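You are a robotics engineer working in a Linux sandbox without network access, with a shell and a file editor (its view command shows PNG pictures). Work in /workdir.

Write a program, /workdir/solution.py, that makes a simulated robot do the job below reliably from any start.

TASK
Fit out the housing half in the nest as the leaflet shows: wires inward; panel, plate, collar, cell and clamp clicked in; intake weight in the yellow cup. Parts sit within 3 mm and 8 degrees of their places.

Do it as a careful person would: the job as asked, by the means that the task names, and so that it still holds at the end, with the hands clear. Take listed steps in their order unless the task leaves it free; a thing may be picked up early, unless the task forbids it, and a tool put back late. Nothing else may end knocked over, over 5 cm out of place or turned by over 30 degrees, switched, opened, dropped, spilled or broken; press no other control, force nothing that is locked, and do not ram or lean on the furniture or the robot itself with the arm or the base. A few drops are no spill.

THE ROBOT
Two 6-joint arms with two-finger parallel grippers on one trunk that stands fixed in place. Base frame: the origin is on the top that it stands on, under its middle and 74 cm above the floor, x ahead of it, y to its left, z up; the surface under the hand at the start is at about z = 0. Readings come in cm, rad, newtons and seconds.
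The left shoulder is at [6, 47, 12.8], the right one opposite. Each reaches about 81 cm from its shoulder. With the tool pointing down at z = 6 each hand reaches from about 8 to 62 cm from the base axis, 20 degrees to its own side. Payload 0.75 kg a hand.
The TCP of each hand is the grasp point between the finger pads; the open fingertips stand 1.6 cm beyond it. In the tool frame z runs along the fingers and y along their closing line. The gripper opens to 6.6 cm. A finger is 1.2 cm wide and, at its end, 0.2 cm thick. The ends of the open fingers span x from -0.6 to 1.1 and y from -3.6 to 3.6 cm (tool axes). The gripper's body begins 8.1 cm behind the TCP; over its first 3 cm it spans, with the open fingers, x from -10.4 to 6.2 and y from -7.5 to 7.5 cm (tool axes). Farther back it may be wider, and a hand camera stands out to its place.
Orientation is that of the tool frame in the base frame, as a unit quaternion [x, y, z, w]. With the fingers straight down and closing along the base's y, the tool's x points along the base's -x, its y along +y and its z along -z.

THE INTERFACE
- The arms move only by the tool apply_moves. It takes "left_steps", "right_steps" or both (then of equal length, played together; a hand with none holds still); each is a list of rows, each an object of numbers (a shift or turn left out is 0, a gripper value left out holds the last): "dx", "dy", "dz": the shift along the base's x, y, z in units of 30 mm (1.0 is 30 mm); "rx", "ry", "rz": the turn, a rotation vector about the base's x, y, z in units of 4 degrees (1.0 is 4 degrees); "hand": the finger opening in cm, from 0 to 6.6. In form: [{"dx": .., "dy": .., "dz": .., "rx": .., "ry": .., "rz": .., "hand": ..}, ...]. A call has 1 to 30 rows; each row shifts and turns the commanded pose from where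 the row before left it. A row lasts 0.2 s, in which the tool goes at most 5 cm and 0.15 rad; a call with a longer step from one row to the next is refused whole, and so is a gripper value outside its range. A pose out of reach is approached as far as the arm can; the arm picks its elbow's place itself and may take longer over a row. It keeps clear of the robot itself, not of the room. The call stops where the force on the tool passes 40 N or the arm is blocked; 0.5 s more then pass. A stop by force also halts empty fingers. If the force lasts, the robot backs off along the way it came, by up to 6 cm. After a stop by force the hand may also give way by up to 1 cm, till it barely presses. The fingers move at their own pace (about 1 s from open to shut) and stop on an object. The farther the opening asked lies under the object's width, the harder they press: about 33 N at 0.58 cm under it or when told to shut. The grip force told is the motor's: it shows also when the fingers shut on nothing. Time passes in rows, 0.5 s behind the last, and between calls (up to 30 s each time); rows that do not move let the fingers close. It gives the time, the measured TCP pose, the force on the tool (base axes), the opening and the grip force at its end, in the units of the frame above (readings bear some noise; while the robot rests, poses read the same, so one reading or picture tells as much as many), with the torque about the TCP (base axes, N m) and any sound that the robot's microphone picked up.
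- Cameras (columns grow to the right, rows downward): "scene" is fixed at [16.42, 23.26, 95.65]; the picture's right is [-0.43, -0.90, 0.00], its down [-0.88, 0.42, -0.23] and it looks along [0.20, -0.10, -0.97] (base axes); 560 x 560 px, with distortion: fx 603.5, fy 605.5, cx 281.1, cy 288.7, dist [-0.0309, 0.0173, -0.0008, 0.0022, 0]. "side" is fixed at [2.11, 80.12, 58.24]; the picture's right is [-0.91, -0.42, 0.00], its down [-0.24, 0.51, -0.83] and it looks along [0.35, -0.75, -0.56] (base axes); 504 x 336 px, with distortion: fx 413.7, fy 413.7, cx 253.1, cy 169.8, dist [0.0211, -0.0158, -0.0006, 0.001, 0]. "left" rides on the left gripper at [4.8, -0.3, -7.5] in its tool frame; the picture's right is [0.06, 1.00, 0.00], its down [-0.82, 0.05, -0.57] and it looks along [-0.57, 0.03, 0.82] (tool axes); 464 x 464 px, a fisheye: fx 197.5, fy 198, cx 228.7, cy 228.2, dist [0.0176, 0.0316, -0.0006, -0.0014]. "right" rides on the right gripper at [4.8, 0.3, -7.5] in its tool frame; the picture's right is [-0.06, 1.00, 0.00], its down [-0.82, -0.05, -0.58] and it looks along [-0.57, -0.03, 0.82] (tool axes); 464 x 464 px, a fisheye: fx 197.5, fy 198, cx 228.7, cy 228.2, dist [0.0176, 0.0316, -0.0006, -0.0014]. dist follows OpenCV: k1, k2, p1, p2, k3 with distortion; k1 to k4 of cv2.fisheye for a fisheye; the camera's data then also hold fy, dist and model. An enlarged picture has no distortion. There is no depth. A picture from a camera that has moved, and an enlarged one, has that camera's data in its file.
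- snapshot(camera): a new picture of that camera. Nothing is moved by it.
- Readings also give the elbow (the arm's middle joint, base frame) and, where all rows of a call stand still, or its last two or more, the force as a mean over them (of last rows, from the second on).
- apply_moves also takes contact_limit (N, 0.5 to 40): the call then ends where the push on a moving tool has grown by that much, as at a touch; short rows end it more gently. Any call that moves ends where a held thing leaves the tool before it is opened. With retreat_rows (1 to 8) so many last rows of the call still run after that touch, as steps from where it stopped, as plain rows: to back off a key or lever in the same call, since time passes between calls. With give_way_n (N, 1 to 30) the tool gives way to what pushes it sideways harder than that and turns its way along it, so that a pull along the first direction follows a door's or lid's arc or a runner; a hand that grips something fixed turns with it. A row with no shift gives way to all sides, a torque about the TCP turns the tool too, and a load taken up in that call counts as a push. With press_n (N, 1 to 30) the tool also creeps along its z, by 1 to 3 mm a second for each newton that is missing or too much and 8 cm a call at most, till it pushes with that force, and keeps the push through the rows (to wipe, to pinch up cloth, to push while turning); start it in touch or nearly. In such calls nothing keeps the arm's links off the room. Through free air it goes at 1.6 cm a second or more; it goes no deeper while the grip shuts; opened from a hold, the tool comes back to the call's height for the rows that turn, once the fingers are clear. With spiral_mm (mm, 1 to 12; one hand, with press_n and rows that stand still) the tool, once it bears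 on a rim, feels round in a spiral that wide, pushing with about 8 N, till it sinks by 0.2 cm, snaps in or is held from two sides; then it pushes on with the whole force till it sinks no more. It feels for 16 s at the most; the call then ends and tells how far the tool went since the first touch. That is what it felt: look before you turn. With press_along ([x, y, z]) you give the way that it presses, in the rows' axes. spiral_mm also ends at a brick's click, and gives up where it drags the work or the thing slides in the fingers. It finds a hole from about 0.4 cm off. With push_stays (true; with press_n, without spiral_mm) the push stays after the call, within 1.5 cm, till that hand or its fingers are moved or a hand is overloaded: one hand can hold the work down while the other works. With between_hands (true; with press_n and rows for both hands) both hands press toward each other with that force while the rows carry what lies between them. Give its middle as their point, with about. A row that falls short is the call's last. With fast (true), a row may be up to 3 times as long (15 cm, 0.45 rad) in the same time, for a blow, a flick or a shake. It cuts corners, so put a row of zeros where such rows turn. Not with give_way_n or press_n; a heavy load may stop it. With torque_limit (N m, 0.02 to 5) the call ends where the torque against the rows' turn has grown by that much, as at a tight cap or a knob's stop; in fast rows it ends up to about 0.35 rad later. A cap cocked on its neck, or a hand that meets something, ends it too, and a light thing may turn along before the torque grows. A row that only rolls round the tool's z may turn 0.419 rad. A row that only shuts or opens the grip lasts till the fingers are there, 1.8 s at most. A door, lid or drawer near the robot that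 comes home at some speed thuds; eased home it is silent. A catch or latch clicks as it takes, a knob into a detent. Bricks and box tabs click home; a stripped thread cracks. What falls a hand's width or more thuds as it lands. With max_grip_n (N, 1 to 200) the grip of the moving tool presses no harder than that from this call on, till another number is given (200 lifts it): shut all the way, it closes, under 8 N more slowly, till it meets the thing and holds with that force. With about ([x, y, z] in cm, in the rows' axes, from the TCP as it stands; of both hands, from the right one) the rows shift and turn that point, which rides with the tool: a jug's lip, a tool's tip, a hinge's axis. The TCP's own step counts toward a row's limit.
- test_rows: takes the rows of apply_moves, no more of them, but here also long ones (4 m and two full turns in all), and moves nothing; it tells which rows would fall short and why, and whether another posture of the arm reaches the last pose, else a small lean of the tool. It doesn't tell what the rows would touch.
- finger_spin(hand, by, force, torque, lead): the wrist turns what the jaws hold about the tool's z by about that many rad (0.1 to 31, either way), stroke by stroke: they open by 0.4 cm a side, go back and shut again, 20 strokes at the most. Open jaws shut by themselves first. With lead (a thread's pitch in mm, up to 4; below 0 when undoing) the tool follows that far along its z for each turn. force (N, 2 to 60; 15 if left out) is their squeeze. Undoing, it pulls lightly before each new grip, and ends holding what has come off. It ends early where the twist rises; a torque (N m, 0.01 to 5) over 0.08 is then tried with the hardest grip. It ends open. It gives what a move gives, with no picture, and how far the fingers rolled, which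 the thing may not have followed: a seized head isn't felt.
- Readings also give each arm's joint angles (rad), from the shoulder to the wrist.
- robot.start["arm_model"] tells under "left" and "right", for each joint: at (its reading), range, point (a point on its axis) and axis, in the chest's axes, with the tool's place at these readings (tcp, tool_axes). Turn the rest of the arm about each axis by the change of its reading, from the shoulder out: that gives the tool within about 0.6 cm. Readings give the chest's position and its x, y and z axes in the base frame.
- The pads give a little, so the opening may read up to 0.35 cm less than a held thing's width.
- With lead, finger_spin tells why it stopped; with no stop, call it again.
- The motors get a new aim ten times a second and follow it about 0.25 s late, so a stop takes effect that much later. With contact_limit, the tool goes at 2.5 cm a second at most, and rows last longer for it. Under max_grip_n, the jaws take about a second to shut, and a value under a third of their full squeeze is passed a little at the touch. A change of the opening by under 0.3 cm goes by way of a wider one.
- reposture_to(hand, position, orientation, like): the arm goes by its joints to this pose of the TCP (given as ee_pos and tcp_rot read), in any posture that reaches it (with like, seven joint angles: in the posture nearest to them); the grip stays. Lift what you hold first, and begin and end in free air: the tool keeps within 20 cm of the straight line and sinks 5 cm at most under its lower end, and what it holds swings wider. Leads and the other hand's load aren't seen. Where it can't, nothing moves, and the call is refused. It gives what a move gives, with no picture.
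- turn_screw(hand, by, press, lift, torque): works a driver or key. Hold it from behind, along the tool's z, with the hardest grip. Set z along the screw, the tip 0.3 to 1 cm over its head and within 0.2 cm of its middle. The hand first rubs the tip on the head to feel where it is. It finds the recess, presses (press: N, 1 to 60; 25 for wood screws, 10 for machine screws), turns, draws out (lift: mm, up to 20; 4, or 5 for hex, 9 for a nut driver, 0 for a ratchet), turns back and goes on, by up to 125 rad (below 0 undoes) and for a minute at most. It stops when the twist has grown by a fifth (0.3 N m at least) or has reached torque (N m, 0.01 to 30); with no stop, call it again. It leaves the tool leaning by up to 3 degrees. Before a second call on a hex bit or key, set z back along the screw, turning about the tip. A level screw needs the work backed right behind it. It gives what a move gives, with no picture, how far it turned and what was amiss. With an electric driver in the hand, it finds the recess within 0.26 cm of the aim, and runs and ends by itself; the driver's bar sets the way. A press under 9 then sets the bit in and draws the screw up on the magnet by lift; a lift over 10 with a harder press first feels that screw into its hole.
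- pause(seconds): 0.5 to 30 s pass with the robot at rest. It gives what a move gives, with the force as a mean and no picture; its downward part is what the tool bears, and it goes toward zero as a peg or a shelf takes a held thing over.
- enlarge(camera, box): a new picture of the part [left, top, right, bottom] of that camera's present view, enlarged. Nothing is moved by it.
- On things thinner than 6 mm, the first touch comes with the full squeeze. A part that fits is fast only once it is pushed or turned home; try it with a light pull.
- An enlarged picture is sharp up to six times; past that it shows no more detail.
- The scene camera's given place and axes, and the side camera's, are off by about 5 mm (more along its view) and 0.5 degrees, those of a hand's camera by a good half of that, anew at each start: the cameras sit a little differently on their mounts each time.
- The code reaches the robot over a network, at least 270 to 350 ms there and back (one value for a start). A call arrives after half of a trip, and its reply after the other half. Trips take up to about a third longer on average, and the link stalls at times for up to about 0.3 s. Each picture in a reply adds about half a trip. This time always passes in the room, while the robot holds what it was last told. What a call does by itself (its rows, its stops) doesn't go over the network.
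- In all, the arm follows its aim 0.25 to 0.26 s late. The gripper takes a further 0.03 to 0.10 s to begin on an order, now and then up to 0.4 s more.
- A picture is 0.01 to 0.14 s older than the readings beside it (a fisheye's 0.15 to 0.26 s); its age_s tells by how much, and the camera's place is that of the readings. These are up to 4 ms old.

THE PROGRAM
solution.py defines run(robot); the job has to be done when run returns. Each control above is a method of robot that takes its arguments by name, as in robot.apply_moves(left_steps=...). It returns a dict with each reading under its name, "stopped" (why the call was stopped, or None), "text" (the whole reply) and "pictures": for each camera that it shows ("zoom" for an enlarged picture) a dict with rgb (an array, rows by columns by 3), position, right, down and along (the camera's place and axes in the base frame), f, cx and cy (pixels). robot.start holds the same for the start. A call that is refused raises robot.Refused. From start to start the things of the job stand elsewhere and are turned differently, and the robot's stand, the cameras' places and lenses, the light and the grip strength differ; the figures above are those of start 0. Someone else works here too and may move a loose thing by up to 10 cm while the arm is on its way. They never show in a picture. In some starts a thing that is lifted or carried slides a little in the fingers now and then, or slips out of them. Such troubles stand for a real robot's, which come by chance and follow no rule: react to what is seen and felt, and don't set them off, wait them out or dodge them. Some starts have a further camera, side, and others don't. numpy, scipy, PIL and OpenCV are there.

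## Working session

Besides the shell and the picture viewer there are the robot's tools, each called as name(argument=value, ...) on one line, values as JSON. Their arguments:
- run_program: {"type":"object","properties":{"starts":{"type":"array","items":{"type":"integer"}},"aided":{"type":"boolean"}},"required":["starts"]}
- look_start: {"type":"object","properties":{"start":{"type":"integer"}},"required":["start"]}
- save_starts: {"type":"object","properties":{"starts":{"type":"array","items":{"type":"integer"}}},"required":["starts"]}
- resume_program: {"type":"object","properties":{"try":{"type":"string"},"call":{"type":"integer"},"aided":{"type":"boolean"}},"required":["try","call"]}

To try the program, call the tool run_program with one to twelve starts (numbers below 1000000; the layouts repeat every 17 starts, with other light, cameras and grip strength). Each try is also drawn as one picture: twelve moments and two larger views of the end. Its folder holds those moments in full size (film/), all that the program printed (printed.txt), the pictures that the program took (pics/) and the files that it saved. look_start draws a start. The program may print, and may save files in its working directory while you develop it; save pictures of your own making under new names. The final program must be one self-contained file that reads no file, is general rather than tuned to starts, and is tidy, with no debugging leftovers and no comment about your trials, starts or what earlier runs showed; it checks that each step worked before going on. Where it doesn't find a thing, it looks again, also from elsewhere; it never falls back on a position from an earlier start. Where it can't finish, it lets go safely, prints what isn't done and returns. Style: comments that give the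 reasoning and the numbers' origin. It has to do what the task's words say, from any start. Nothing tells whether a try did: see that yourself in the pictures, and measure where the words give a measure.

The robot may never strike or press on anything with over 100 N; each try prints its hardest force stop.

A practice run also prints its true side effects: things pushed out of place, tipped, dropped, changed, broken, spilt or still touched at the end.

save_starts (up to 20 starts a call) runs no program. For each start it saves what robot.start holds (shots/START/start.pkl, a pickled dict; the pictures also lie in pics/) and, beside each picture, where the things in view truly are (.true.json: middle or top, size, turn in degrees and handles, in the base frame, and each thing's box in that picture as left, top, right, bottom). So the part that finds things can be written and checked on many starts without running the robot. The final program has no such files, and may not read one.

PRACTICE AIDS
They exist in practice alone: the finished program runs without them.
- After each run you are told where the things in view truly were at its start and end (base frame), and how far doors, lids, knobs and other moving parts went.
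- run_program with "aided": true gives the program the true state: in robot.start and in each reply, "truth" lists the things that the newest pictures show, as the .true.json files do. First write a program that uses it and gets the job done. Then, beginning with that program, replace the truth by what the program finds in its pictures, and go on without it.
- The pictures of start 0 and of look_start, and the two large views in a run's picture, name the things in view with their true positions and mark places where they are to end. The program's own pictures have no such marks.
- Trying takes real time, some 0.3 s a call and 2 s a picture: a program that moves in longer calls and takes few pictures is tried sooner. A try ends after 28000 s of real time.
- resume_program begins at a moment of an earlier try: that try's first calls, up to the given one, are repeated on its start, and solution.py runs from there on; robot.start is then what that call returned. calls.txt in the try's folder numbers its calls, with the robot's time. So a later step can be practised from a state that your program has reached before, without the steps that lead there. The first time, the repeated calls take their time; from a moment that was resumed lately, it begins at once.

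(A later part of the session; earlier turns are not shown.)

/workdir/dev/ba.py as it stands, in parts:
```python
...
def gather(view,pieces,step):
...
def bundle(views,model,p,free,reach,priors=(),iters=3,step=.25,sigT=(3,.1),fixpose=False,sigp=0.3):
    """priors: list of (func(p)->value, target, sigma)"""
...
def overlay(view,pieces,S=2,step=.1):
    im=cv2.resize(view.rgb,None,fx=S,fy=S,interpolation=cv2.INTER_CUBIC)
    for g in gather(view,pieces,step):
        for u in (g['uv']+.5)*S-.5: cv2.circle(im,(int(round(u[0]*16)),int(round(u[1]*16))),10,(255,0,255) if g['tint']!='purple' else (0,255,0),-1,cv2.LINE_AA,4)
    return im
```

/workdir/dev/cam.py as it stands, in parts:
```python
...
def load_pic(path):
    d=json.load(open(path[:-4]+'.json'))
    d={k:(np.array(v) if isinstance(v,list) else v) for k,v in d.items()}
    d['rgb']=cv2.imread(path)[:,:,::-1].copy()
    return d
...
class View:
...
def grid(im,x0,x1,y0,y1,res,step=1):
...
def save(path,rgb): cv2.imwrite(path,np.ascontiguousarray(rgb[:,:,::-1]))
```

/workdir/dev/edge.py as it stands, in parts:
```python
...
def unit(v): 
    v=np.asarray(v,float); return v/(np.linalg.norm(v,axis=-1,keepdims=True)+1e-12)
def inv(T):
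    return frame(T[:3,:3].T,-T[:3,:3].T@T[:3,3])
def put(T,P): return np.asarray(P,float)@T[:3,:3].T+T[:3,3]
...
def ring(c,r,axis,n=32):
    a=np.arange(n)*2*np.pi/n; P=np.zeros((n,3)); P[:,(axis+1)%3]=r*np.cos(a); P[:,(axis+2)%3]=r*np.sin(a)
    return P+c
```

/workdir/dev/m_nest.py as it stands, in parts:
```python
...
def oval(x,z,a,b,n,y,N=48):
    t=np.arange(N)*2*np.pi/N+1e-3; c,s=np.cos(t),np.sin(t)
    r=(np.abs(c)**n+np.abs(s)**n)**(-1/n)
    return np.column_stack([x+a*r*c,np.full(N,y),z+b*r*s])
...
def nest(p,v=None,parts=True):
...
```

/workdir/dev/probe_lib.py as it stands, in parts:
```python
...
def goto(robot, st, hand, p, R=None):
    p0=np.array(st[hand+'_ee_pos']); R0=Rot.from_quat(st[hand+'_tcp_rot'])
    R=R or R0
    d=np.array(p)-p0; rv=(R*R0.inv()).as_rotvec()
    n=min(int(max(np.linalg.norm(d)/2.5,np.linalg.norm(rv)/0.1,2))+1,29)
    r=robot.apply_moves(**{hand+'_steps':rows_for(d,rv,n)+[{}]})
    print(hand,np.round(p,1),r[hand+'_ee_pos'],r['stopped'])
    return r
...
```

View /workdir/tmp/m.png

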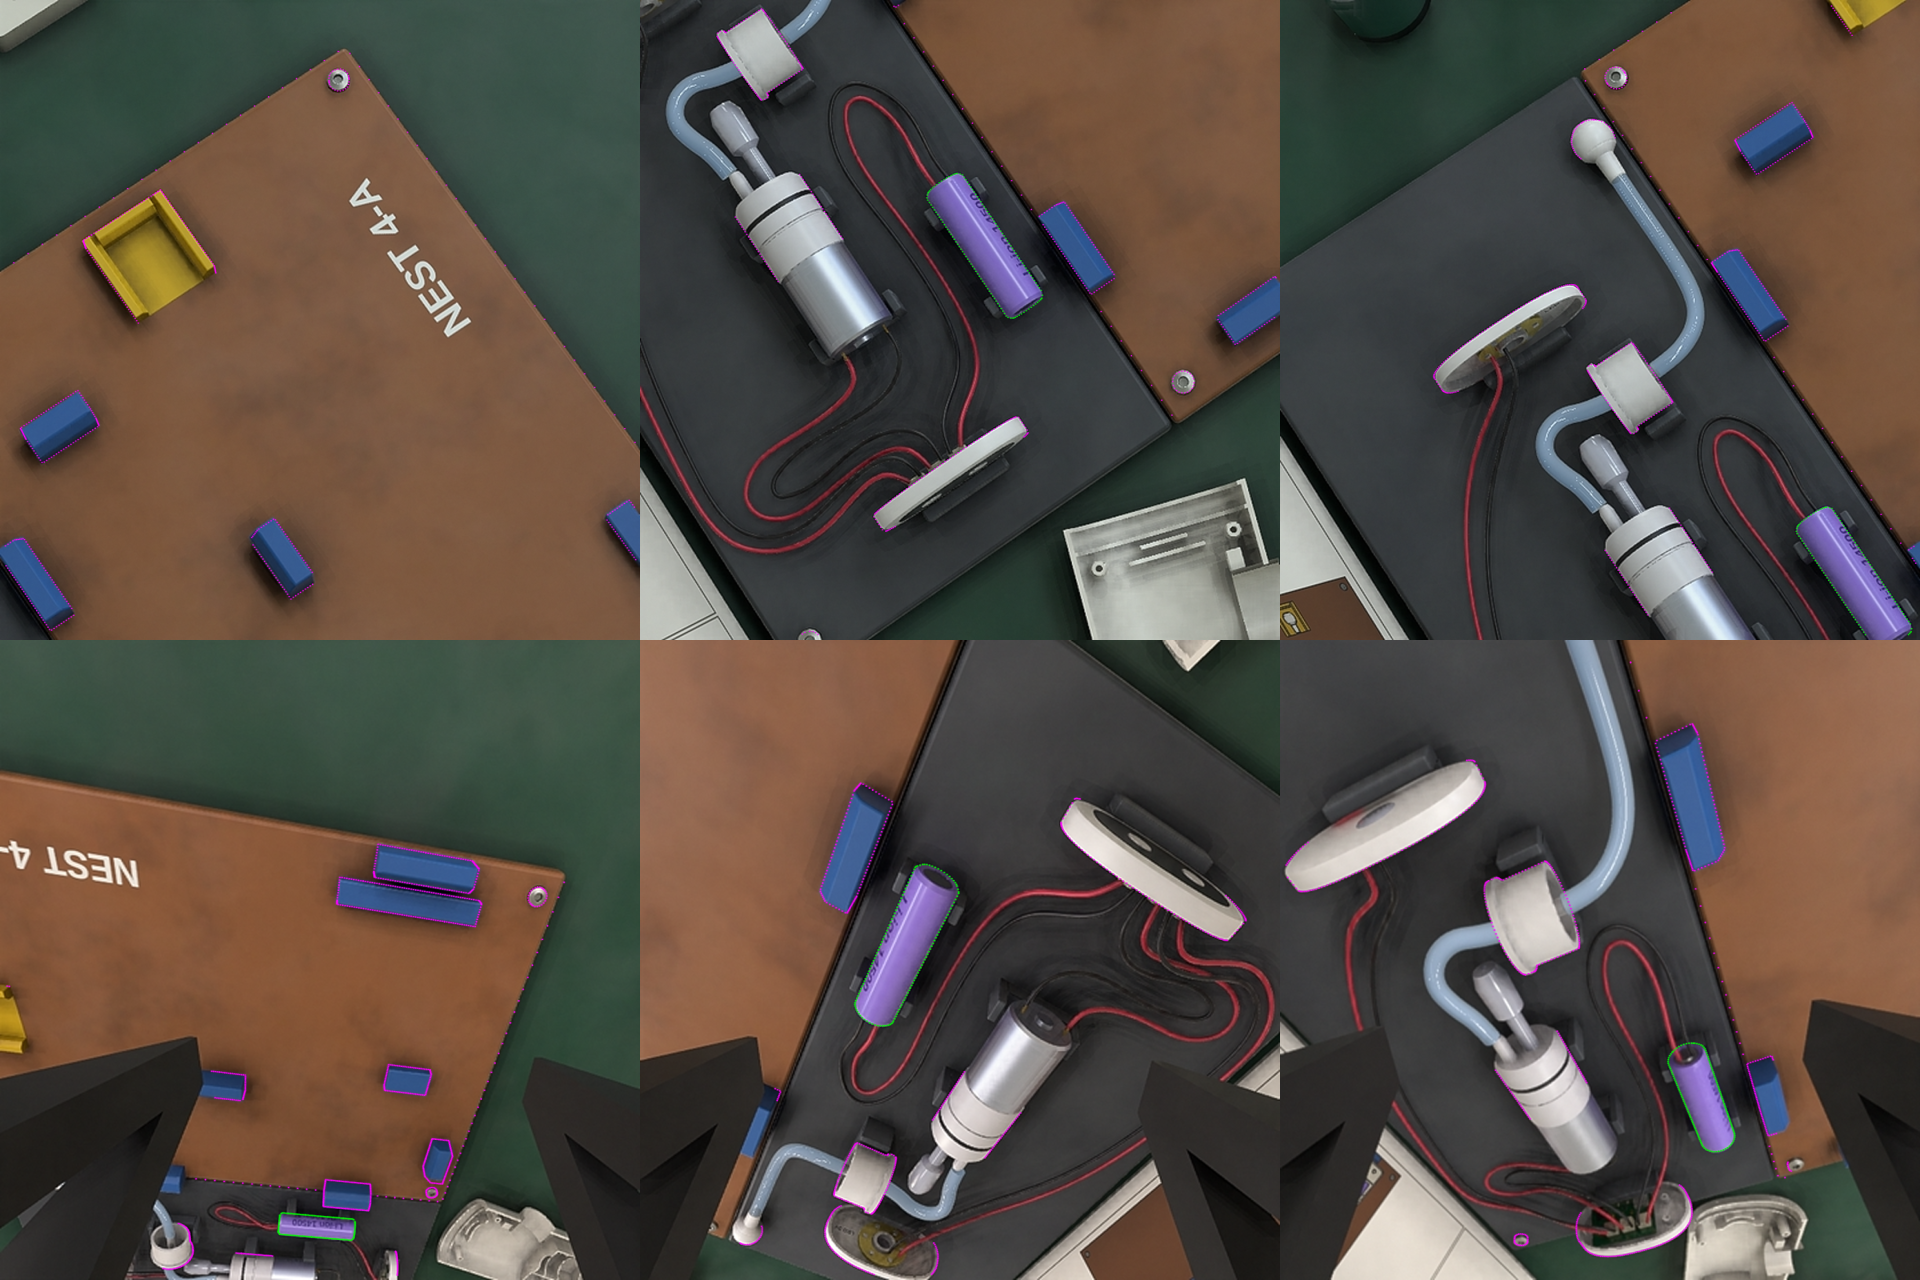

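```bash
cd /workdir
cat > dev/m_house.py <<'E'
from m_nest import *
H0=dict(r=3.0,t=.08,e0=-9.95,e1=9.85,hb0=8.82,hb1=9.45,hx=-14.77,hf0=.28,hf1=.92,rf=2.6,rb=.4,
 ox1=-4.2,ox0=-13.43,or0=1.8,or1=2.06,ol0=5.57,ol1=5.93,q1=1.25,q2=2.0,q3=1.25,q4=1.25,
 hr=.11,bz_=0.,pbx=1.42,pbz=-.3,pb0=-2.2,pb1=4.45,pez=-.3,
 c0=-12.5,c1=-7.0,cy=6.95,cz_=-.3,cyz=-.4,sy=-5.8,sr_=1.35,sx0_=-3.4,sx1_=-1.85,sz_=0.,
 g0=-9.9,g1=-9.05,g2=8.8,g3=9.7,ga=2.6,gb=1.5,gn=2.5,lipx=3.25,lipz=0.,lip0=-1.2,lip1=7.95)
for i,(x,y) in enumerate([(2.4,8.58),(-2.37,8.55),(2.25,-.35),(2.28,-8.5),(-2.3,-8.5),(-3.75,7.1),(-3.55,1.15),(-13.92,8.13),(-13.65,2.1)]):
    H0[f'o{i}x']=x; H0[f'o{i}y']=y; H0[f'o{i}z']=0.
def rounded(corners,radii,n=8):
    C=np.array(corners,float); out=[]
    for i,r in enumerate(radii):
        a,b=unit(C[i-1]-C[i]),unit(C[(i+1)%len(C)]-C[i])
        if r==0: out.append(C[i]); continue
        half=np.arccos(a@b)/2; c=C[i]+unit(a+b)*r/np.sin(half)
        s,e=C[i]+a*r/np.tan(half)-c,C[i]+b*r/np.tan(half)-c; w=np.pi-2*half
        out+=[c+(np.sin((1-t)*w)*s+np.sin(t*w)*e)/np.sin(w) for t in np.linspace(0,1,n)]
    return np.array(out)
def rib(P,z,t,closed=False):
    P=np.array(P,float); V=np.column_stack([P,np.full(len(P),z)]); T=np.gradient(V,axis=0) if len(V)>2 else np.tile(V[1]-V[0],(2,1))
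    seg=unit(np.diff(V,axis=0)); T=unit(np.vstack([seg[:1],seg[1:]+seg[:-1],seg[-1:]]))
    O=np.cross(T,[0,0,1]); k='loop' if closed else 'line'
    return [dict(V=V+O*t,tint='white',kind=k,far=True),dict(V=(V-O*t)[::-1],tint='white',kind=k,far=True)]
def house(p,run=None):
    r,t=p['r'],p['t']; out=[]
    out+=rib([[r,p['e0']],[r,p['lip0']-.2]],0,t)+rib([[r,p['lip1']+.2],[r,9.6]],0,t)
    out+=[dict(V=np.array([[p['lipx'],p['lip0'],p['lipz']],[p['lipx'],p['lip1'],p['lipz']]]),tint='white',kind='line',far=True)]
    out+=rib([[-r,p['e0']],[-r,-7.3]],0,t)+rib([[-r,-4.3],[-r,.1]],0,t)
    out+=rib(rounded([[-r-.2,p['hb0']],[p['hx'],p['hb1']],[p['hx'],p['hf1']+.15],[-r-.2,p['hf0']]],[0,p['rb'],p['rf'],0]),0,t)
    out+=rib(rounded([[p['ox1'],p['or0']],[p['ox1'],p['ol0']],[p['ox0'],p['ol1']],[p['ox0'],p['or1']]],[p['q1'],p['q4'],p['q3'],p['q2']]),0,t,True)
    for s in (-1,1): out+=rib([[s*p['pbx'],p['pb0']],[s*p['pbx'],p['pb1']]],p['pbz'],.06)
    for k in ('pb0','pb1'):
        for s in (-1,1): out+=rib([[s*.8,p[k]],[s*1.3,p[k]]],p['pez'],.06)
    out+=rib([[p['c0'],6.1],[p['c0'],9.1]],p['cz_'],.05)+rib([[p['c1'],5.9],[p['c1'],8.8]],p['cz_'],.05)+rib([[p['c0']+.1,p['cy']],[p['c1']-.1,p['cy']]],p['cyz'],.05)
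    for s in (-1,1): out+=rib([[p['sx0_'],p['sy']+s*p['sr_']],[p['sx1_'],p['sy']+s*p['sr_']]],p['sz_'],.05)
    for k,up in (('g0',1),('g1',1),('g2',1),('g3',1)):
        V=oval(0,0,p['ga'],p['gb'],p['gn'],p[k])[27:46]
        out+=[dict(V=V+[0,.06,0],tint='white',kind='line',far=True,up=[0,0,-1]),dict(V=V-[0,.06,0],tint='white',kind='line',far=True)]
    for i in range(9): out.append(dict(V=ring([p[f'o{i}x'],p[f'o{i}y'],p[f'o{i}z']],p['hr'],2,12),tint='dark',kind='solid',hides=False,step=.07))
    if run is not None:
        T=frame(Rot.from_euler('xyz',[p[run+k] for k in ('a','b','c')]).as_matrix(),[p[run+k] for k in 'xyz'])
        for o in out: o['V']=put(T,o['V']); o['up']=T[:3,:3]@o.get('up',[0,0,1])
    return out
E
cat > dev/fit_house.py <<'E'
import sys,glob,pickle; sys.path.insert(0,'dev')
from m_house import *
pn,views=pickle.load(open('tmp/views2.pkl','rb')); N=nest(pn); known={v.name:v for v in views}
p=dict(H0); truth={'005_start0':(39.3,32.5,-82),'005_start16':(39.5,35.4,-109),'005_start9':(37.7,33.3,-93),'004_start4':(28.2,35.2,-101),'002_start4':(28.2,35.2,-101)}
use=[]
for run,(x,y,a) in truth.items():
    key=run[4:]; R=Rot.from_euler('z',a+90,degrees=True); o=np.array([x,y,0])-R.apply([-5.8,0,0])
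    p.update({key+'x':o[0],key+'y':o[1],key+'z':1.95,key+'a':0.,key+'b':-.035,key+'c':np.radians(a+90)})
    for f in sorted(glob.glob(f'runs/{run}/pics/*.png')):
        v=View(load_pic(f)); cam=f.split('_')[-1][:-4]
        if '/000_' in f or cam=='side': continue
        if cam!='zoom':
            last=known.get(f); lastcam=cam
            if cam=='scene': last=[w for w in views if run in w.name and w.cam=='scene'][0]
            continue
        if last is None: continue
        v.T=v.told@inv(last.told)@last.T; v.told=v.T.copy(); v.sig=(.15,.005) if lastcam!='scene' else (.2,.002); v.key=key; v.name=f; v.k=1.2
        if lastcam!='scene': v.blockers=last.blockers
        G=gather(v,house(p,key),.25)
        if sum(len(g['P']) for g in G)>100: use.append(v)
print(len(use))
model=lambda p,v:house(p,v.key)
poses=[k for k in p if k.startswith('start')]
rimonly=lambda p,v:house(p,v.key)[:13]
for reach in (12,8,5): print(reach,bundle(use,rimonly,p,poses,reach,iters=3)[0])
print({k:round(p[k],3) for k in poses})
pri=[(lambda p:p['o3y']+p['o4y'],-17.0,.02),(lambda p:p['o3y']-p['o4y'],0,.01)]
for reach in (5,4,3,2.5,2,2):
    rms,sd=bundle(use,model,p,list(p),reach,pri,iters=2); print(reach,rms)
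print(', '.join(f'{k}={p[k]:.3f}' for k in p))
print({k:round(float(s),3) for k,s in sd.items() if s>.03})
pickle.dump((p,use),open('tmp/house.pkl','wb'))
sel=[v for v in use if any(s in v.name for s in ('start16/pics/010','start16/pics/020','start4/pics/117','start4/pics/116','start4/pics/121','start4/pics/118'))]
ims=[cv2.resize(overlay(v,model(p,v)),(620,620),interpolation=cv2.INTER_AREA) for v in sel]
while len(ims)<6: ims.append(ims[0]*0)
save('tmp/m.png',np.vstack([np.hstack(ims[:3]),np.hstack(ims[3:6])]))
E
time python3 dev/fit_house.py
```

```text
35
12 0.6442982508086313
8 0.5264574137439374
5 0.4427829315144073
{'start0x': np.float64(45.069), 'start0y': np.float64(33.351), 'start0z': np.float64(2.213), 'start0a': np.float64(-0.014), 'start0b': np.float64(-0.042), 'start0c': np.float64(0.13), 'start16x': np.float64(45.075), 'start16y': np.float64(33.531), 'start16z': np.float64(2.298), 'start16a': np.float64(-0.0), 'start16b': np.float64(-0.032), 'start16c': np.float64(-0.328), 'start9x': np.float64(43.524), 'start9y': np.float64(32.95), 'start9z': np.float64(2.223), 'start9a': np.float64(-0.009), 'start9b': np.float64(-0.045), 'start9c': np.float64(-0.06), 'start4x': np.float64(34.019), 'start4y': np.float64(34.305), 'start4z': np.float64(2.177), 'start4a': np.float64(-0.003), 'start4b': np.float64(-0.047), 'start4c': np.float64(-0.194)}
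5 0.3310737799265743
4 0.2382653639005955
3 0.20403338341356883
2.5 0.18625720521547176
2 0.17630148248701266
2 0.1726205301067842
r=3.011, t=0.096, e0=-9.959, e1=9.850, hb0=8.821, hb1=9.583, hx=-14.894, hf0=0.322, hf1=0.911, rf=2.717, rb=0.409, ox1=-4.209, ox0=-13.562, or0=1.799, or1=2.203, ol0=5.658, ol1=6.064, q1=1.228, q2=2.080, q3=1.140, q4=1.454, hr=0.097, bz_=0.000, pbx=1.430, pbz=-0.288, pb0=-2.166, pb1=4.521, pez=-0.310, c0=-12.682, c1=-7.096, cy=7.140, cz_=-0.396, cyz=-0.625, sy=-5.723, sr_=1.308, sx0_=-3.401, sx1_=-1.851, sz_=-0.050, g0=-9.929, g1=-9.124, g2=9.024, g3=9.900, ga=2.799, gb=1.522, gn=2.460, lipx=3.276, lipz=-0.013, lip0=-1.205, lip1=7.956, o0x=2.396, o0y=8.625, o0z=-0.199, o1x=-2.390, o1y=8.625, o1z=-0.186, o2x=2.242, o2y=-0.320, o2z=-0.177, o3x=2.288, o3y=-8.500, o3z=-0.175, o4x=-2.297, o4y=-8.500, o4z=-0.175, o5x=-3.790, o5y=7.177, o5z=-0.198, o6x=-3.596, o6y=1.187, o6z=-0.189, o7x=-14.080, o7y=8.273, o7z=-0.192, o8x=-13.782, o8y=2.178, o8z=-0.184, start0x=45.128, start0y=33.399, start0z=2.029, start0a=-0.006, start0b=-0.047, start0c=0.131, start16x=45.116, start16y=33.508, start16z=2.097, start16a=0.001, start16b=-0.042, start16c=-0.328, start9x=43.590, start9y=32.950, start9z=1.977, start9a=-0.006, start9b=-0.045, start9c=-0.060, start4x=34.024, start4y=34.245, start4z=2.081, start4a=-0.003, start4b=-0.046, start4c=-0.193
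{'e0': 0.3, 'e1': 0.3, 'rb': 0.04, 'bz_': 0.3, 'sx0_': 0.3, 'sx1_': 0.3, 'ga': 0.03, 'gn': 0.087, 'lip0': 0.3, 'lip1': 0.3, 'start0x': 0.072, 'start0y': 0.073, 'start0z': 0.07, 'start16x': 0.065, 'start16y': 0.067, 'start16z': 0.067, 'start9x': 0.072, 'start9y': 0.072, 'start9z': 0.071, 'start4x': 0.062, 'start4y': 0.065, 'start4z': 0.064}
real	1m30.971s
user	1m34.025s
sys	0m0.762s
```

View /workdir/tmp/m.png

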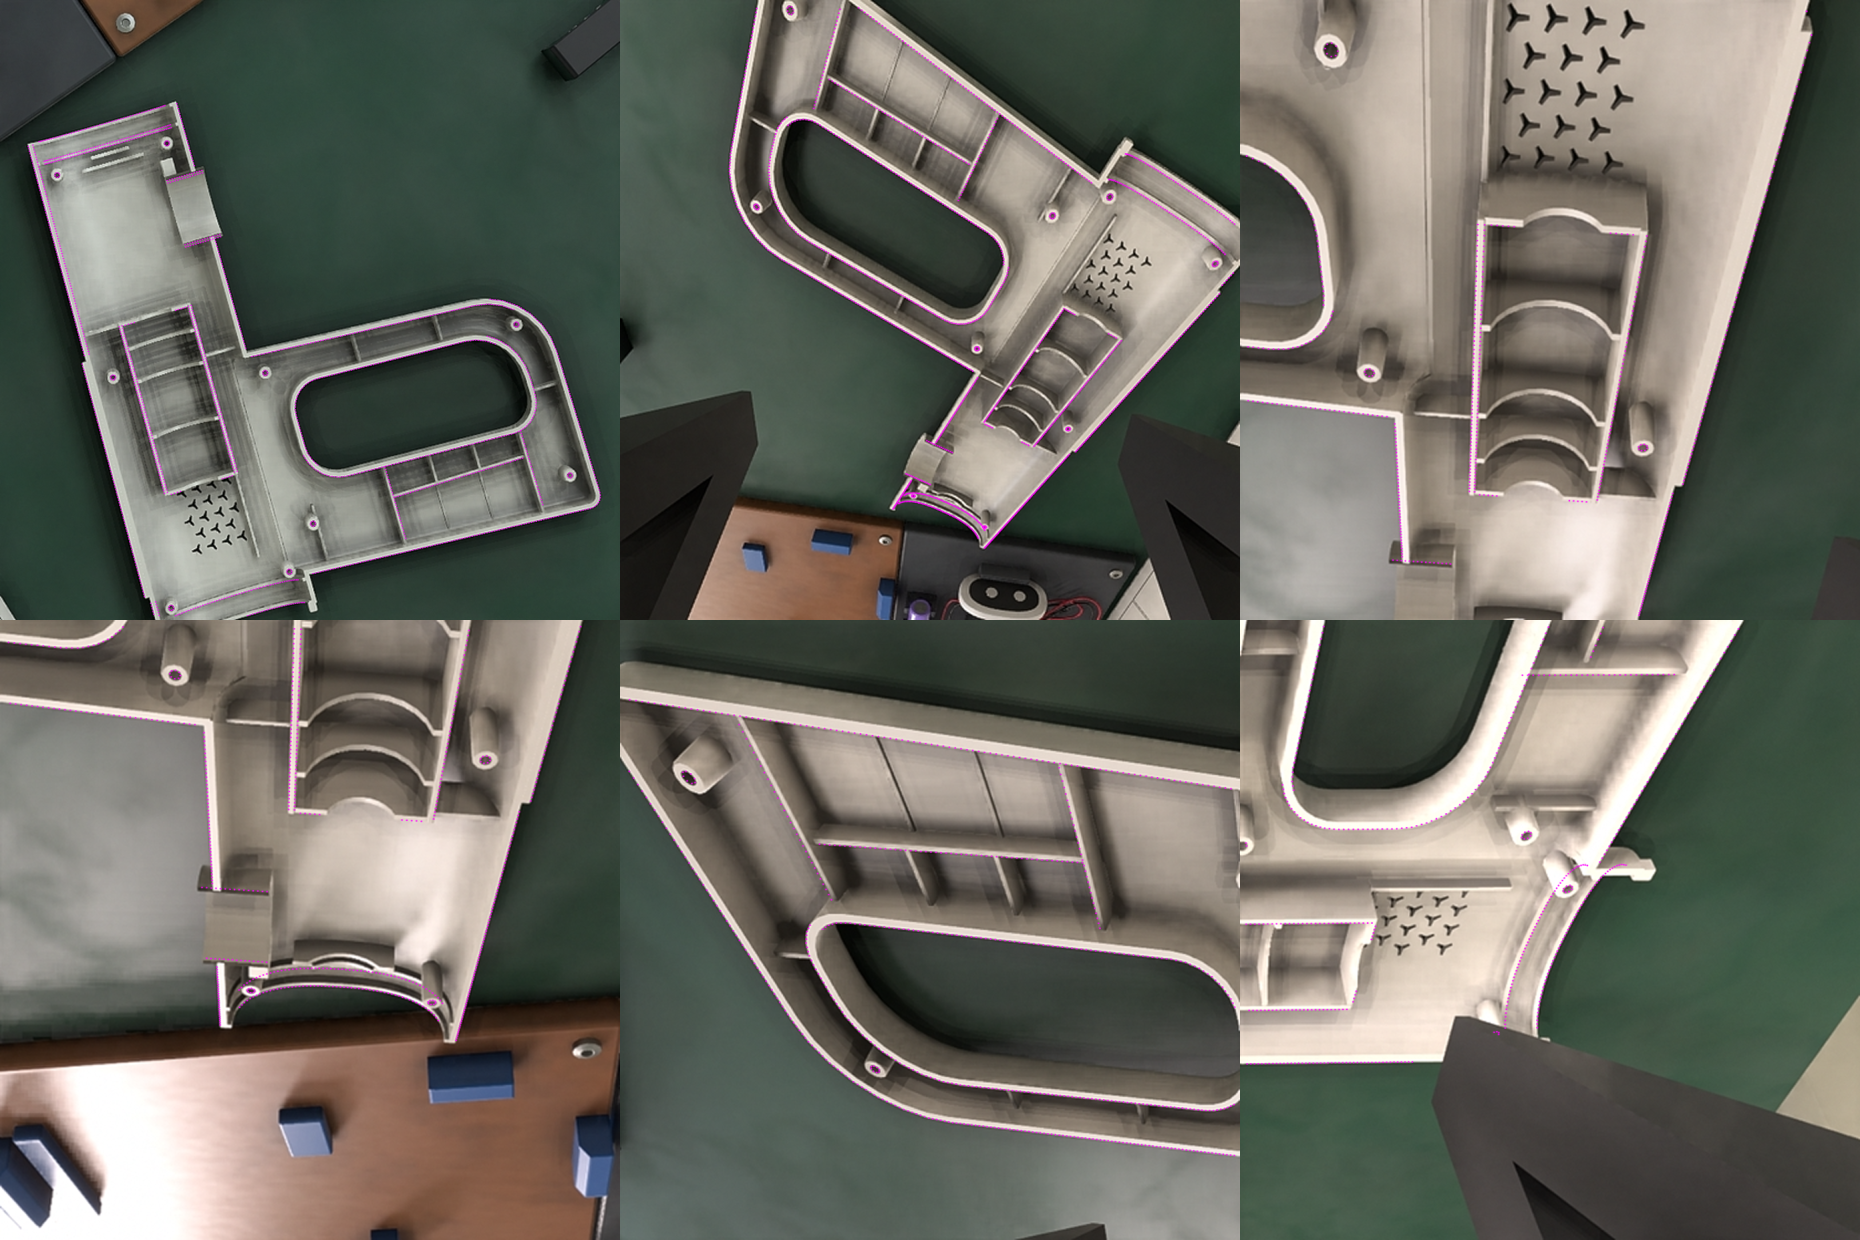

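```bash
cd /workdir; cat > tmp/o3.py <<'E'
import sys; sys.path.insert(0,'dev')
from cam import *
im=cv2.imread('runs/003_start1/pics/014_zoom.png')[:,:,::-1]
g=im[...,1].astype(np.float32); pts=[]
for u in [(154,86),(473,244),(364,424),(60,271)]:
    u=np.array(u,float)
    for _ in range(4):
        X,Y=np.meshgrid(np.arange(-7,8)+round(u[0]),np.arange(-7,8)+round(u[1])); w=np.clip(im[Y,X,2].astype(float)-45,0,None)*((X-u[0])**2+(Y-u[1])**2<40); u=np.array([(w*X).sum(),(w*Y).sum()])/w.sum()
    pts.append(u)
print(pts)
res=.02; box=(-17,5,-18,13)
W=[(38.81,21.2),(38.81,-5.8),(20.3,-5.8),(20.3,21.2)]
dst=[((box[3]-(y-10))/res,(box[1]-(x-35.5))/res) for x,y in W]
Hm=cv2.getPerspectiveTransform(np.float32(pts),np.float32(dst))
o=cv2.warpPerspective(im,Hm,(int(31/res),int(22/res)),flags=cv2.INTER_CUBIC)
save('tmp/m.png',grid(np.clip(o*1.5,0,255).astype(np.uint8),*box,res))
E
python3 tmp/o3.py
cat dev/probe_lib.py > solution.py; cat >> solution.py <<'E'
def run(robot):
    st=robot.start
    st=goto(robot,st,'right',[22,-32,30],D)
    for hand in ('left','right'):
        st=goto(robot,st,hand,[29,8,7] if hand=='left' else [29,5,7],D)
        for gap in (6.6,4.0,2.0,0.6):
            r=robot.apply_moves(**{hand+'_steps':[{'hand':gap}]})
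            c=robot.snapshot(camera=hand)['pictures'][hand]
            z=robot.enlarge(camera=hand,box=[140,130,320,310])
            print('GAP',hand,z[hand+'_finger_gap'],z[hand+'_ee_pos'],z[hand+'_tcp_rot'])
        st=goto(robot,z,hand,[25,40,25] if hand=='left' else [22,-32,30],D)
E
```

```text
[array([153.78900256,  85.85549872]), array([473.08811475, 244.53586066]), array([363.4540636 , 424.80918728]), array([ 59.64746544, 270.56221198])]
```

View /workdir/tmp/m.png

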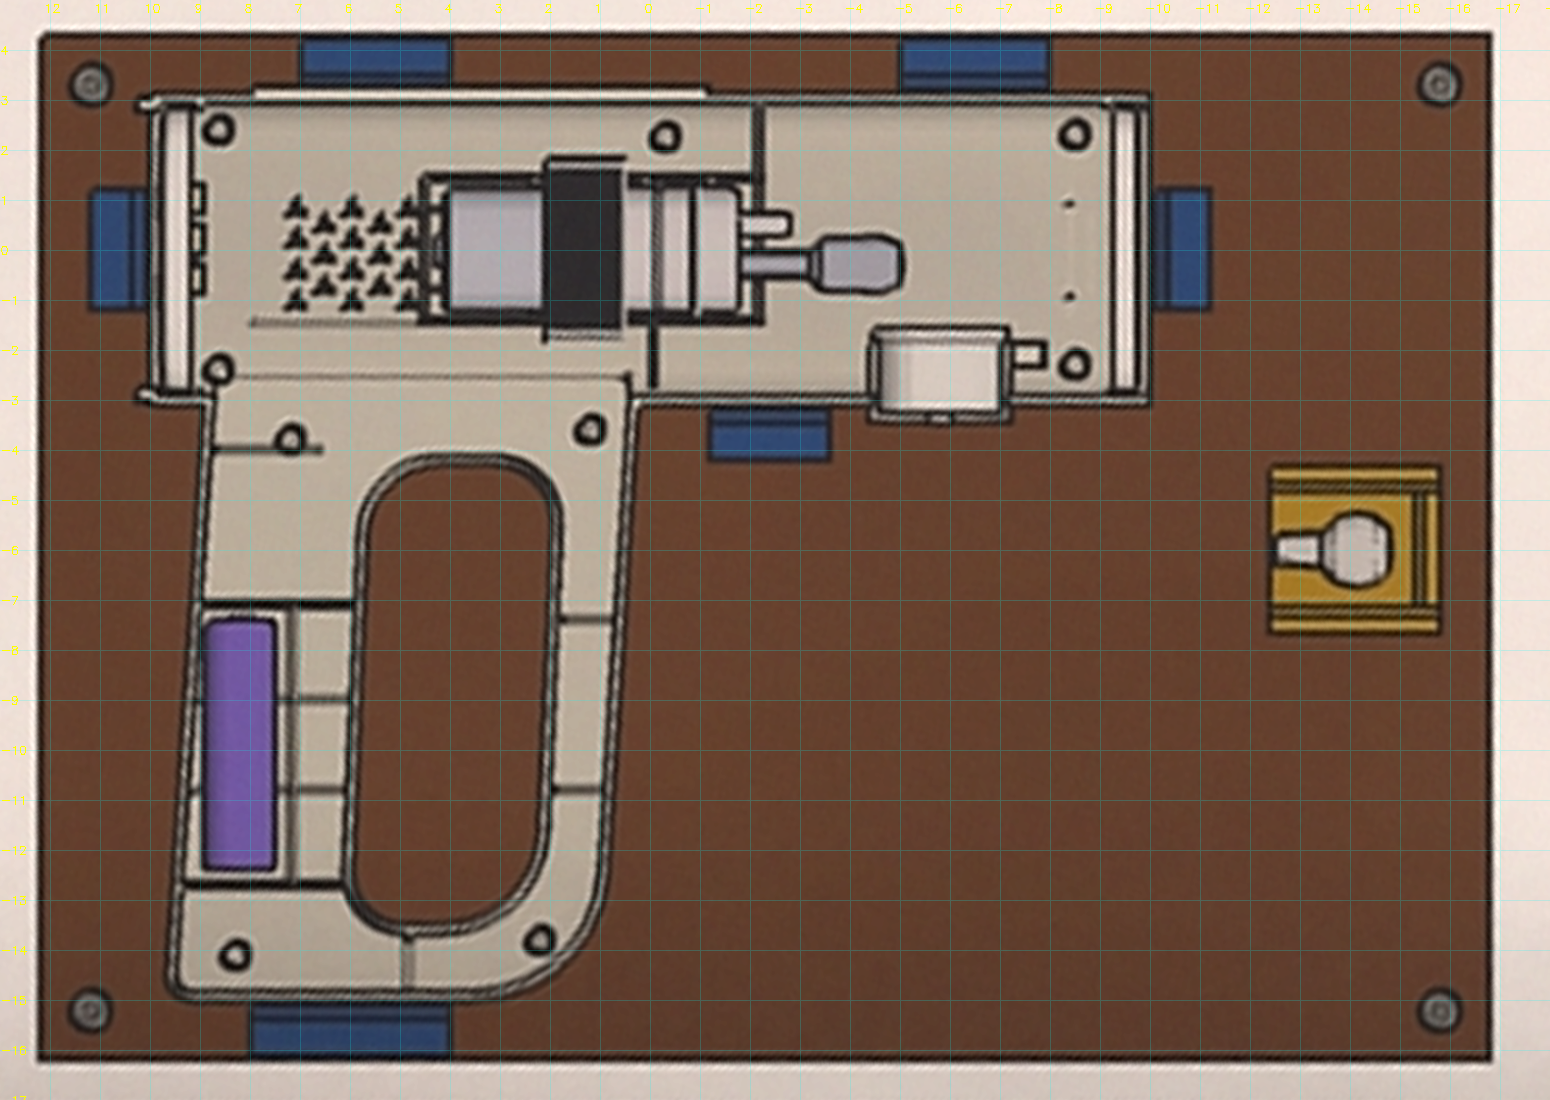

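run_program(starts=[2,3,5,6,7,8], aided=true)

```text
start 2: the program crashed; ended at 9 s after 5 calls; force stops 0; side effects: none; picture: runs/007_start2/film.png
truly, at the start (base frame, cm): bare housing half middle [40.2, 36.0, 0.8], turned -92.0 degrees; leaded pump middle [46.7, 9.7, 3.0], turned -90.0 degrees; piped intake weight middle [40.7, -3.6, 1.7], turned 90.0 degrees; leaded switch panel middle [46.7, 19.4, 3.0], turned -90.0 degrees; leaded lamp plate middle [46.7, 0.5, 3.0], turned -90.0 degrees; leaded battery cell middle [41.7, 13.8, 2.5], turned -180.0 degrees; piped bottle collar middle [44.3, 4.2, 3.0], turned -90.0 degrees; pump clamp middle [25.4, 33.0, 1.3], turned -85.0 degrees; short intake tube middle [41.2, 1.4, 2.0]; crank case middle [35.5, -13.5, 3.6], turned -90.0 degrees; black motor wire middle [48.7, 16.5, 2.2]; diaphragm holder middle [27.0, -16.5, 0.7], turned -90.0 degrees; red cell wire middle [43.4, 12.2, 1.7]; red motor wire middle [49.8, 16.5, 2.0]; black cell wire middle [43.6, 11.7, 1.7]; large motor middle [44.0, -13.5, 3.2], turned -90.0 degrees
truly, at the end (base frame, cm): bare housing half middle [40.2, 36.0, 0.8], turned -92.0 degrees; leaded pump middle [46.7, 9.7, 3.0], turned -90.0 degrees; piped intake weight middle [40.7, -3.6, 1.7], turned 90.0 degrees; leaded switch panel middle [46.7, 19.4, 3.0], turned -90.0 degrees; leaded lamp plate middle [46.7, 0.5, 3.0], turned -90.0 degrees; leaded battery cell middle [41.7, 13.8, 2.5], turned -180.0 degrees; piped bottle collar middle [44.3, 4.2, 3.0], turned -90.0 degrees; pump clamp middle [25.4, 33.0, 1.3], turned -85.0 degrees; short intake tube middle [41.2, 1.4, 2.0]; red cell wire middle [43.4, 12.2, 1.7]; black cell wire middle [43.6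, 11.7, 1.7]; short feed tube middle [46.9, 5.0, 3.3]; black motor wire middle [48.7, 16.5, 2.2]; crank case middle [35.5, -13.5, 3.6], turned -90.0 degrees; black lamp wire middle [51.1, 11.0, 1.9]; red motor wire middle [49.8, 16.5, 2.0]
right [ 22 -32  30] [22.08, -31.9, 30.51] None
left [29  8  7] [28.62, 8.48, 6.92] None
Traceback (most recent call last):
  File "solution.py", line 42, in run
    print('GAP',hand,z[hand+'_finger_gap'],z[hand+'_ee_pos'],z[hand+'_tcp_rot'])
                     ~^^^^^^^^^^^^^^^^^^^^
KeyError: 'left_finger_gap'

start 3: the program crashed; ended at 9 s after 5 calls; force stops 0; side effects: none; picture: runs/007_start3/film.png
truly, at the start (base frame, cm): bare housing half middle [35.5, 35.7, 0.8], turned -95.0 degrees; leaded pump middle [46.7, 9.7, 3.0], turned -90.0 degrees; piped intake weight middle [40.7, -3.6, 1.7], turned 90.0 degrees; leaded switch panel middle [46.7, 19.4, 3.0], turned -90.0 degrees; leaded lamp plate middle [46.7, 0.5, 3.0], turned -90.0 degrees; leaded battery cell middle [41.7, 13.8, 2.5], turned -180.0 degrees; piped bottle collar middle [44.3, 4.2, 3.0], turned -90.0 degrees; pump clamp middle [14.9, 25.1, 1.3], turned -107.0 degrees; crank case middle [35.5, -13.5, 3.6], turned -90.0 degrees; short intake tube middle [41.2, 1.4, 2.0]; red cell wire middle [43.4, 12.2, 1.7]; diaphragm holder middle [27.0, -16.5, 0.7], turned -90.0 degrees; black motor wire middle [48.7, 16.5, 2.2]; black cell wire middle [43.6, 11.7, 1.7]; red motor wire middle [49.8, 16.5, 2.0]; large motor middle [44.0, -13.5, 3.2], turned -90.0 degrees
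truly, at the end (base frame, cm): bare housing half middle [35.5, 35.7, 0.8], turned -95.0 degrees; leaded pump middle [46.7, 9.7, 3.0], turned -90.0 degrees; piped intake weight middle [40.7, -3.6, 1.7], turned 90.0 degrees; leaded switch panel middle [46.7, 19.4, 3.0], turned -90.0 degrees; leaded lamp plate middle [46.7, 0.5, 3.0], turned -90.0 degrees; leaded battery cell middle [41.7, 13.8, 2.5], turned -180.0 degrees; piped bottle collar middle [44.3, 4.2, 3.0], turned -90.0 degrees; pump clamp middle [14.9, 25.1, 1.3], turned -107.0 degrees; short intake tube middle [41.2, 1.4, 2.0]; red cell wire middle [43.4, 12.2, 1.7]; black cell wire middle [43.6, 11.7, 1.7]; short feed tube middle [46.9, 5.0, 3.3]; black motor wire middle [48.7, 16.5, 2.2]; black lamp wire middle [51.1, 11.0, 1.9]; red motor wire middle [49.8, 16.5, 2.0]; red lamp wire middle [51.7, 10.9, 1.7]
right [ 22 -32  30] [21.86, -31.84, 30.5] None
left [29  8  7] [28.79, 8.47, 6.91] None
Traceback (most recent call last):
  File "solution.py", line 42, in run
    print('GAP',hand,z[hand+'_finger_gap'],z[hand+'_ee_pos'],z[hand+'_tcp_rot'])
                     ~^^^^^^^^^^^^^^^^^^^^
KeyError: 'left_finger_gap'

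start 5: the program crashed; ended at 9 s after 5 calls; force stops 0; side effects: none; picture: runs/007_start5/film.png
truly, at the start (base frame, cm): bare housing half middle [29.1, 35.5, 0.8], turned -101.0 degrees; leaded pump middle [46.7, 9.7, 3.0], turned -90.0 degrees; piped intake weight middle [40.7, -3.6, 1.7], turned 90.0 degrees; leaded switch panel middle [46.7, 19.4, 3.0], turned -90.0 degrees; leaded lamp plate middle [46.7, 0.5, 3.0], turned -90.0 degrees; leaded battery cell middle [41.7, 13.8, 2.5], turned -180.0 degrees; piped bottle collar middle [44.3, 4.2, 3.0], turned -90.0 degrees; pump clamp middle [15.7, 26.9, 1.3], turned -66.0 degrees; short intake tube middle [41.2, 1.4, 2.0]; crank case middle [35.5, -13.5, 3.6], turned -90.0 degrees; diaphragm holder middle [27.0, -16.5, 0.7], turned -90.0 degrees; large motor middle [44.0, -13.5, 3.2], turned -90.0 degrees; short feed tube middle [46.9, 5.0, 3.3]; black cell wire middle [43.6, 11.7, 1.7]; red cell wire middle [43.4, 12.2, 1.7]; wobble plate middle [37.0, -21.5, 0.9], turned -90.0 degrees
truly, at the end (base frame, cm): bare housing half middle [29.1, 35.5, 0.8], turned -101.0 degrees; leaded pump middle [46.7, 9.7, 3.0], turned -90.0 degrees; piped intake weight middle [40.7, -3.6, 1.7], turned 90.0 degrees; leaded switch panel middle [46.7, 19.4, 3.0], turned -90.0 degrees; leaded lamp plate middle [46.7, 0.5, 3.0], turned -90.0 degrees; leaded battery cell middle [41.7, 13.8, 2.5], turned -180.0 degrees; piped bottle collar middle [44.3, 4.2, 3.0], turned -90.0 degrees; pump clamp middle [15.7, 26.9, 1.3], turned -66.0 degrees; short intake tube middle [41.2, 1.4, 2.0]; red cell wire middle [43.4, 12.2, 1.7]; black cell wire middle [43.6, 11.7, 1.7]; short feed tube middle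 [46.9, 5.0, 3.3]; black motor wire middle [48.7, 16.5, 2.2]; crank case middle [35.5, -13.5, 3.6], turned -90.0 degrees; black lamp wire middle [51.1, 11.0, 1.9]; red motor wire middle [49.8, 16.6, 2.0]
right [ 22 -32  30] [22.25, -31.96, 30.69] None
left [29  8  7] [28.67, 8.65, 6.75] None
Traceback (most recent call last):
  File "solution.py", line 42, in run
    print('GAP',hand,z[hand+'_finger_gap'],z[hand+'_ee_pos'],z[hand+'_tcp_rot'])
                     ~^^^^^^^^^^^^^^^^^^^^
KeyError: 'left_finger_gap'

start 6: the program crashed; ended at 9 s after 5 calls; force stops 0; side effects: none; picture: runs/007_start6/film.png
truly, at the start (base frame, cm): bare housing half middle [27.6, 32.0, 0.8], turned -61.0 degrees; leaded pump middle [46.7, 9.7, 3.0], turned -90.0 degrees; piped intake weight middle [40.7, -3.6, 1.7], turned 90.0 degrees; leaded switch panel middle [46.7, 19.4, 3.0], turned -90.0 degrees; leaded lamp plate middle [46.7, 0.5, 3.0], turned -90.0 degrees; leaded battery cell middle [41.7, 13.8, 2.5], turned -180.0 degrees; piped bottle collar middle [44.3, 4.2, 3.0], turned -90.0 degrees; pump clamp middle [18.9, 26.5, 1.3], turned -123.0 degrees; short intake tube middle [41.2, 1.4, 2.0]; crank case middle [35.5, -13.5, 3.6], turned -90.0 degrees; large motor middle [44.0, -13.5, 3.2], turned -90.0 degrees; short feed tube middle [46.9, 5.0, 3.3]; diaphragm holder middle [27.0, -16.5, 0.7], turned -90.0 degrees; black cell wire middle [43.6, 11.7, 1.7]; red cell wire middle [43.4, 12.2, 1.7]; wobble plate middle [37.0, -21.5, 0.9], turned -90.0 degrees
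truly, at the end (base frame, cm): bare housing half middle [27.6, 32.0, 0.8], turned -61.0 degrees; leaded pump middle [46.7, 9.7, 3.0], turned -90.0 degrees; piped intake weight middle [40.7, -3.6, 1.7], turned 90.0 degrees; leaded switch panel middle [46.7, 19.4, 3.0], turned -90.0 degrees; leaded lamp plate middle [46.7, 0.5, 3.0], turned -90.0 degrees; leaded battery cell middle [41.7, 13.8, 2.5], turned -180.0 degrees; piped bottle collar middle [44.3, 4.2, 3.0], turned -90.0 degrees; pump clamp middle [18.9, 26.5, 1.3], turned -123.0 degrees; short intake tube middle [41.2, 1.4, 2.0]; red cell wire middle [43.4, 12.2, 1.7]; black cell wire middle [43.6, 11.7, 1.7]; short feed tube middle [46.9, 5.0, 3.3]; black motor wire middle [48.7, 16.5, 2.2]; black lamp wire middle [51.1, 11.0, 1.9]; red motor wire middle [49.8, 16.5, 2.0]; red lamp wire middle [51.7, 10.9, 1.7]
right [ 22 -32  30] [22.31, -31.76, 30.86] None
left [29  8  7] [28.81, 8.59, 6.7] None
Traceback (most recent call last):
  File "solution.py", line 42, in run
    print('GAP',hand,z[hand+'_finger_gap'],z[hand+'_ee_pos'],z[hand+'_tcp_rot'])
                     ~^^^^^^^^^^^^^^^^^^^^
KeyError: 'left_finger_gap'

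start 7: the program crashed; ended at 10 s after 5 calls; force stops 0; side effects: none; picture: runs/007_start7/film.png
truly, at the start (base frame, cm): bare housing half middle [37.7, 34.9, 0.8], turned -79.0 degrees; leaded pump middle [46.7, 9.7, 3.0], turned -90.0 degrees; piped intake weight middle [40.7, -3.6, 1.7], turned 90.0 degrees; leaded switch panel middle [46.7, 19.4, 3.0], turned -90.0 degrees; leaded lamp plate middle [46.7, 0.5, 3.0], turned -90.0 degrees; leaded battery cell middle [41.7, 13.8, 2.5], turned -180.0 degrees; piped bottle collar middle [44.3, 4.2, 3.0], turned -90.0 degrees; pump clamp middle [19.3, 31.3, 1.3], turned -118.0 degrees; crank case middle [35.5, -13.5, 3.6], turned -90.0 degrees; diaphragm holder middle [27.0, -16.5, 0.7], turned -90.0 degrees; short intake tube middle [41.2, 1.4, 2.0]; large motor middle [44.0, -13.5, 3.2], turned -90.0 degrees; wobble plate middle [37.0, -21.5, 0.9], turned -90.0 degrees; short feed tube middle [46.9, 5.0, 3.3]; red cell wire middle [43.4, 12.2, 1.7]; black cell wire middle [43.6, 11.7, 1.7]
truly, at the end (base frame, cm): bare housing half middle [37.7, 34.9, 0.8], turned -79.0 degrees; leaded pump middle [46.7, 9.7, 3.0], turned -90.0 degrees; piped intake weight middle [40.7, -3.6, 1.7], turned 90.0 degrees; leaded switch panel middle [46.7, 19.4, 3.0], turned -90.0 degrees; leaded lamp plate middle [46.7, 0.5, 3.0], turned -90.0 degrees; leaded battery cell middle [41.7, 13.8, 2.5], turned -180.0 degrees; piped bottle collar middle [44.3, 4.2, 3.0], turned -90.0 degrees; pump clamp middle [19.3, 31.3, 1.3], turned -118.0 degrees; short intake tube middle [41.2, 1.4, 2.0]; red cell wire middle [43.4, 12.2, 1.7]; black cell wire middle [43.6, 11.7, 1.7]; short feed tube middle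 [46.9, 5.0, 3.3]; black motor wire middle [48.7, 16.5, 2.2]; crank case middle [35.5, -13.5, 3.6], turned -90.0 degrees; black lamp wire middle [51.1, 11.0, 1.9]; red motor wire middle [49.8, 16.5, 2.0]
right [ 22 -32  30] [22.09, -31.98, 30.46] None
left [29  8  7] [28.64, 8.57, 6.88] None
Traceback (most recent call last):
  File "solution.py", line 42, in run
    print('GAP',hand,z[hand+'_finger_gap'],z[hand+'_ee_pos'],z[hand+'_tcp_rot'])
                     ~^^^^^^^^^^^^^^^^^^^^
KeyError: 'left_finger_gap'

start 8: the program crashed; ended at 9 s after 5 calls; force stops 0; side effects: none; picture: runs/007_start8/film.png
truly, at the start (base frame, cm): bare housing half middle [32.3, 34.7, 0.8], turned -85.0 degrees; leaded pump middle [46.7, 9.7, 3.0], turned -90.0 degrees; piped intake weight middle [40.7, -3.6, 1.7], turned 90.0 degrees; leaded switch panel middle [46.7, 19.4, 3.0], turned -90.0 degrees; leaded lamp plate middle [46.7, 0.5, 3.0], turned -90.0 degrees; leaded battery cell middle [41.7, 13.8, 2.5], turned -180.0 degrees; piped bottle collar middle [44.3, 4.2, 3.0], turned -90.0 degrees; pump clamp middle [13.1, 20.0, 1.3], turned -76.0 degrees; short intake tube middle [41.2, 1.4, 2.0]; short feed tube middle [46.9, 5.0, 3.3]; crank case middle [35.5, -13.5, 3.6], turned -90.0 degrees; large motor middle [44.0, -13.5, 3.2], turned -90.0 degrees; black cell wire middle [43.6, 11.7, 1.7]; red cell wire middle [43.4, 12.2, 1.7]; diaphragm holder middle [27.0, -16.5, 0.7], turned -90.0 degrees; wobble plate middle [37.0, -21.5, 0.9], turned -90.0 degrees
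truly, at the end (base frame, cm): bare housing half middle [32.3, 34.7, 0.8], turned -85.0 degrees; leaded pump middle [46.7, 9.7, 3.0], turned -90.0 degrees; piped intake weight middle [40.7, -3.6, 1.7], turned 90.0 degrees; leaded switch panel middle [46.7, 19.4, 3.0], turned -90.0 degrees; leaded lamp plate middle [46.7, 0.5, 3.0], turned -90.0 degrees; leaded battery cell middle [41.7, 13.8, 2.5], turned -180.0 degrees; piped bottle collar middle [44.3, 4.2, 3.0], turned -90.0 degrees; pump clamp middle [13.1, 20.0, 1.3], turned -76.0 degrees; short intake tube middle [41.2, 1.4, 2.0]; red cell wire middle [43.4, 12.2, 1.7]; black cell wire middle [43.6, 11.7, 1.7]; short feed tube middle [46.9, 5.0, 3.3]; black motor wire middle [48.7, 16.5, 2.2]; black lamp wire middle [51.1, 11.0, 1.9]; red motor wire middle [49.8, 16.5, 2.0]; red lamp wire middle [51.7, 10.9, 1.7]
right [ 22 -32  30] [22.04, -31.78, 30.76] None
left [29  8  7] [28.77, 8.5, 6.98] None
Traceback (most recent call last):
  File "solution.py", line 42, in run
    print('GAP',hand,z[hand+'_finger_gap'],z[hand+'_ee_pos'],z[hand+'_tcp_rot'])
                     ~^^^^^^^^^^^^^^^^^^^^
KeyError: 'left_finger_gap'
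```

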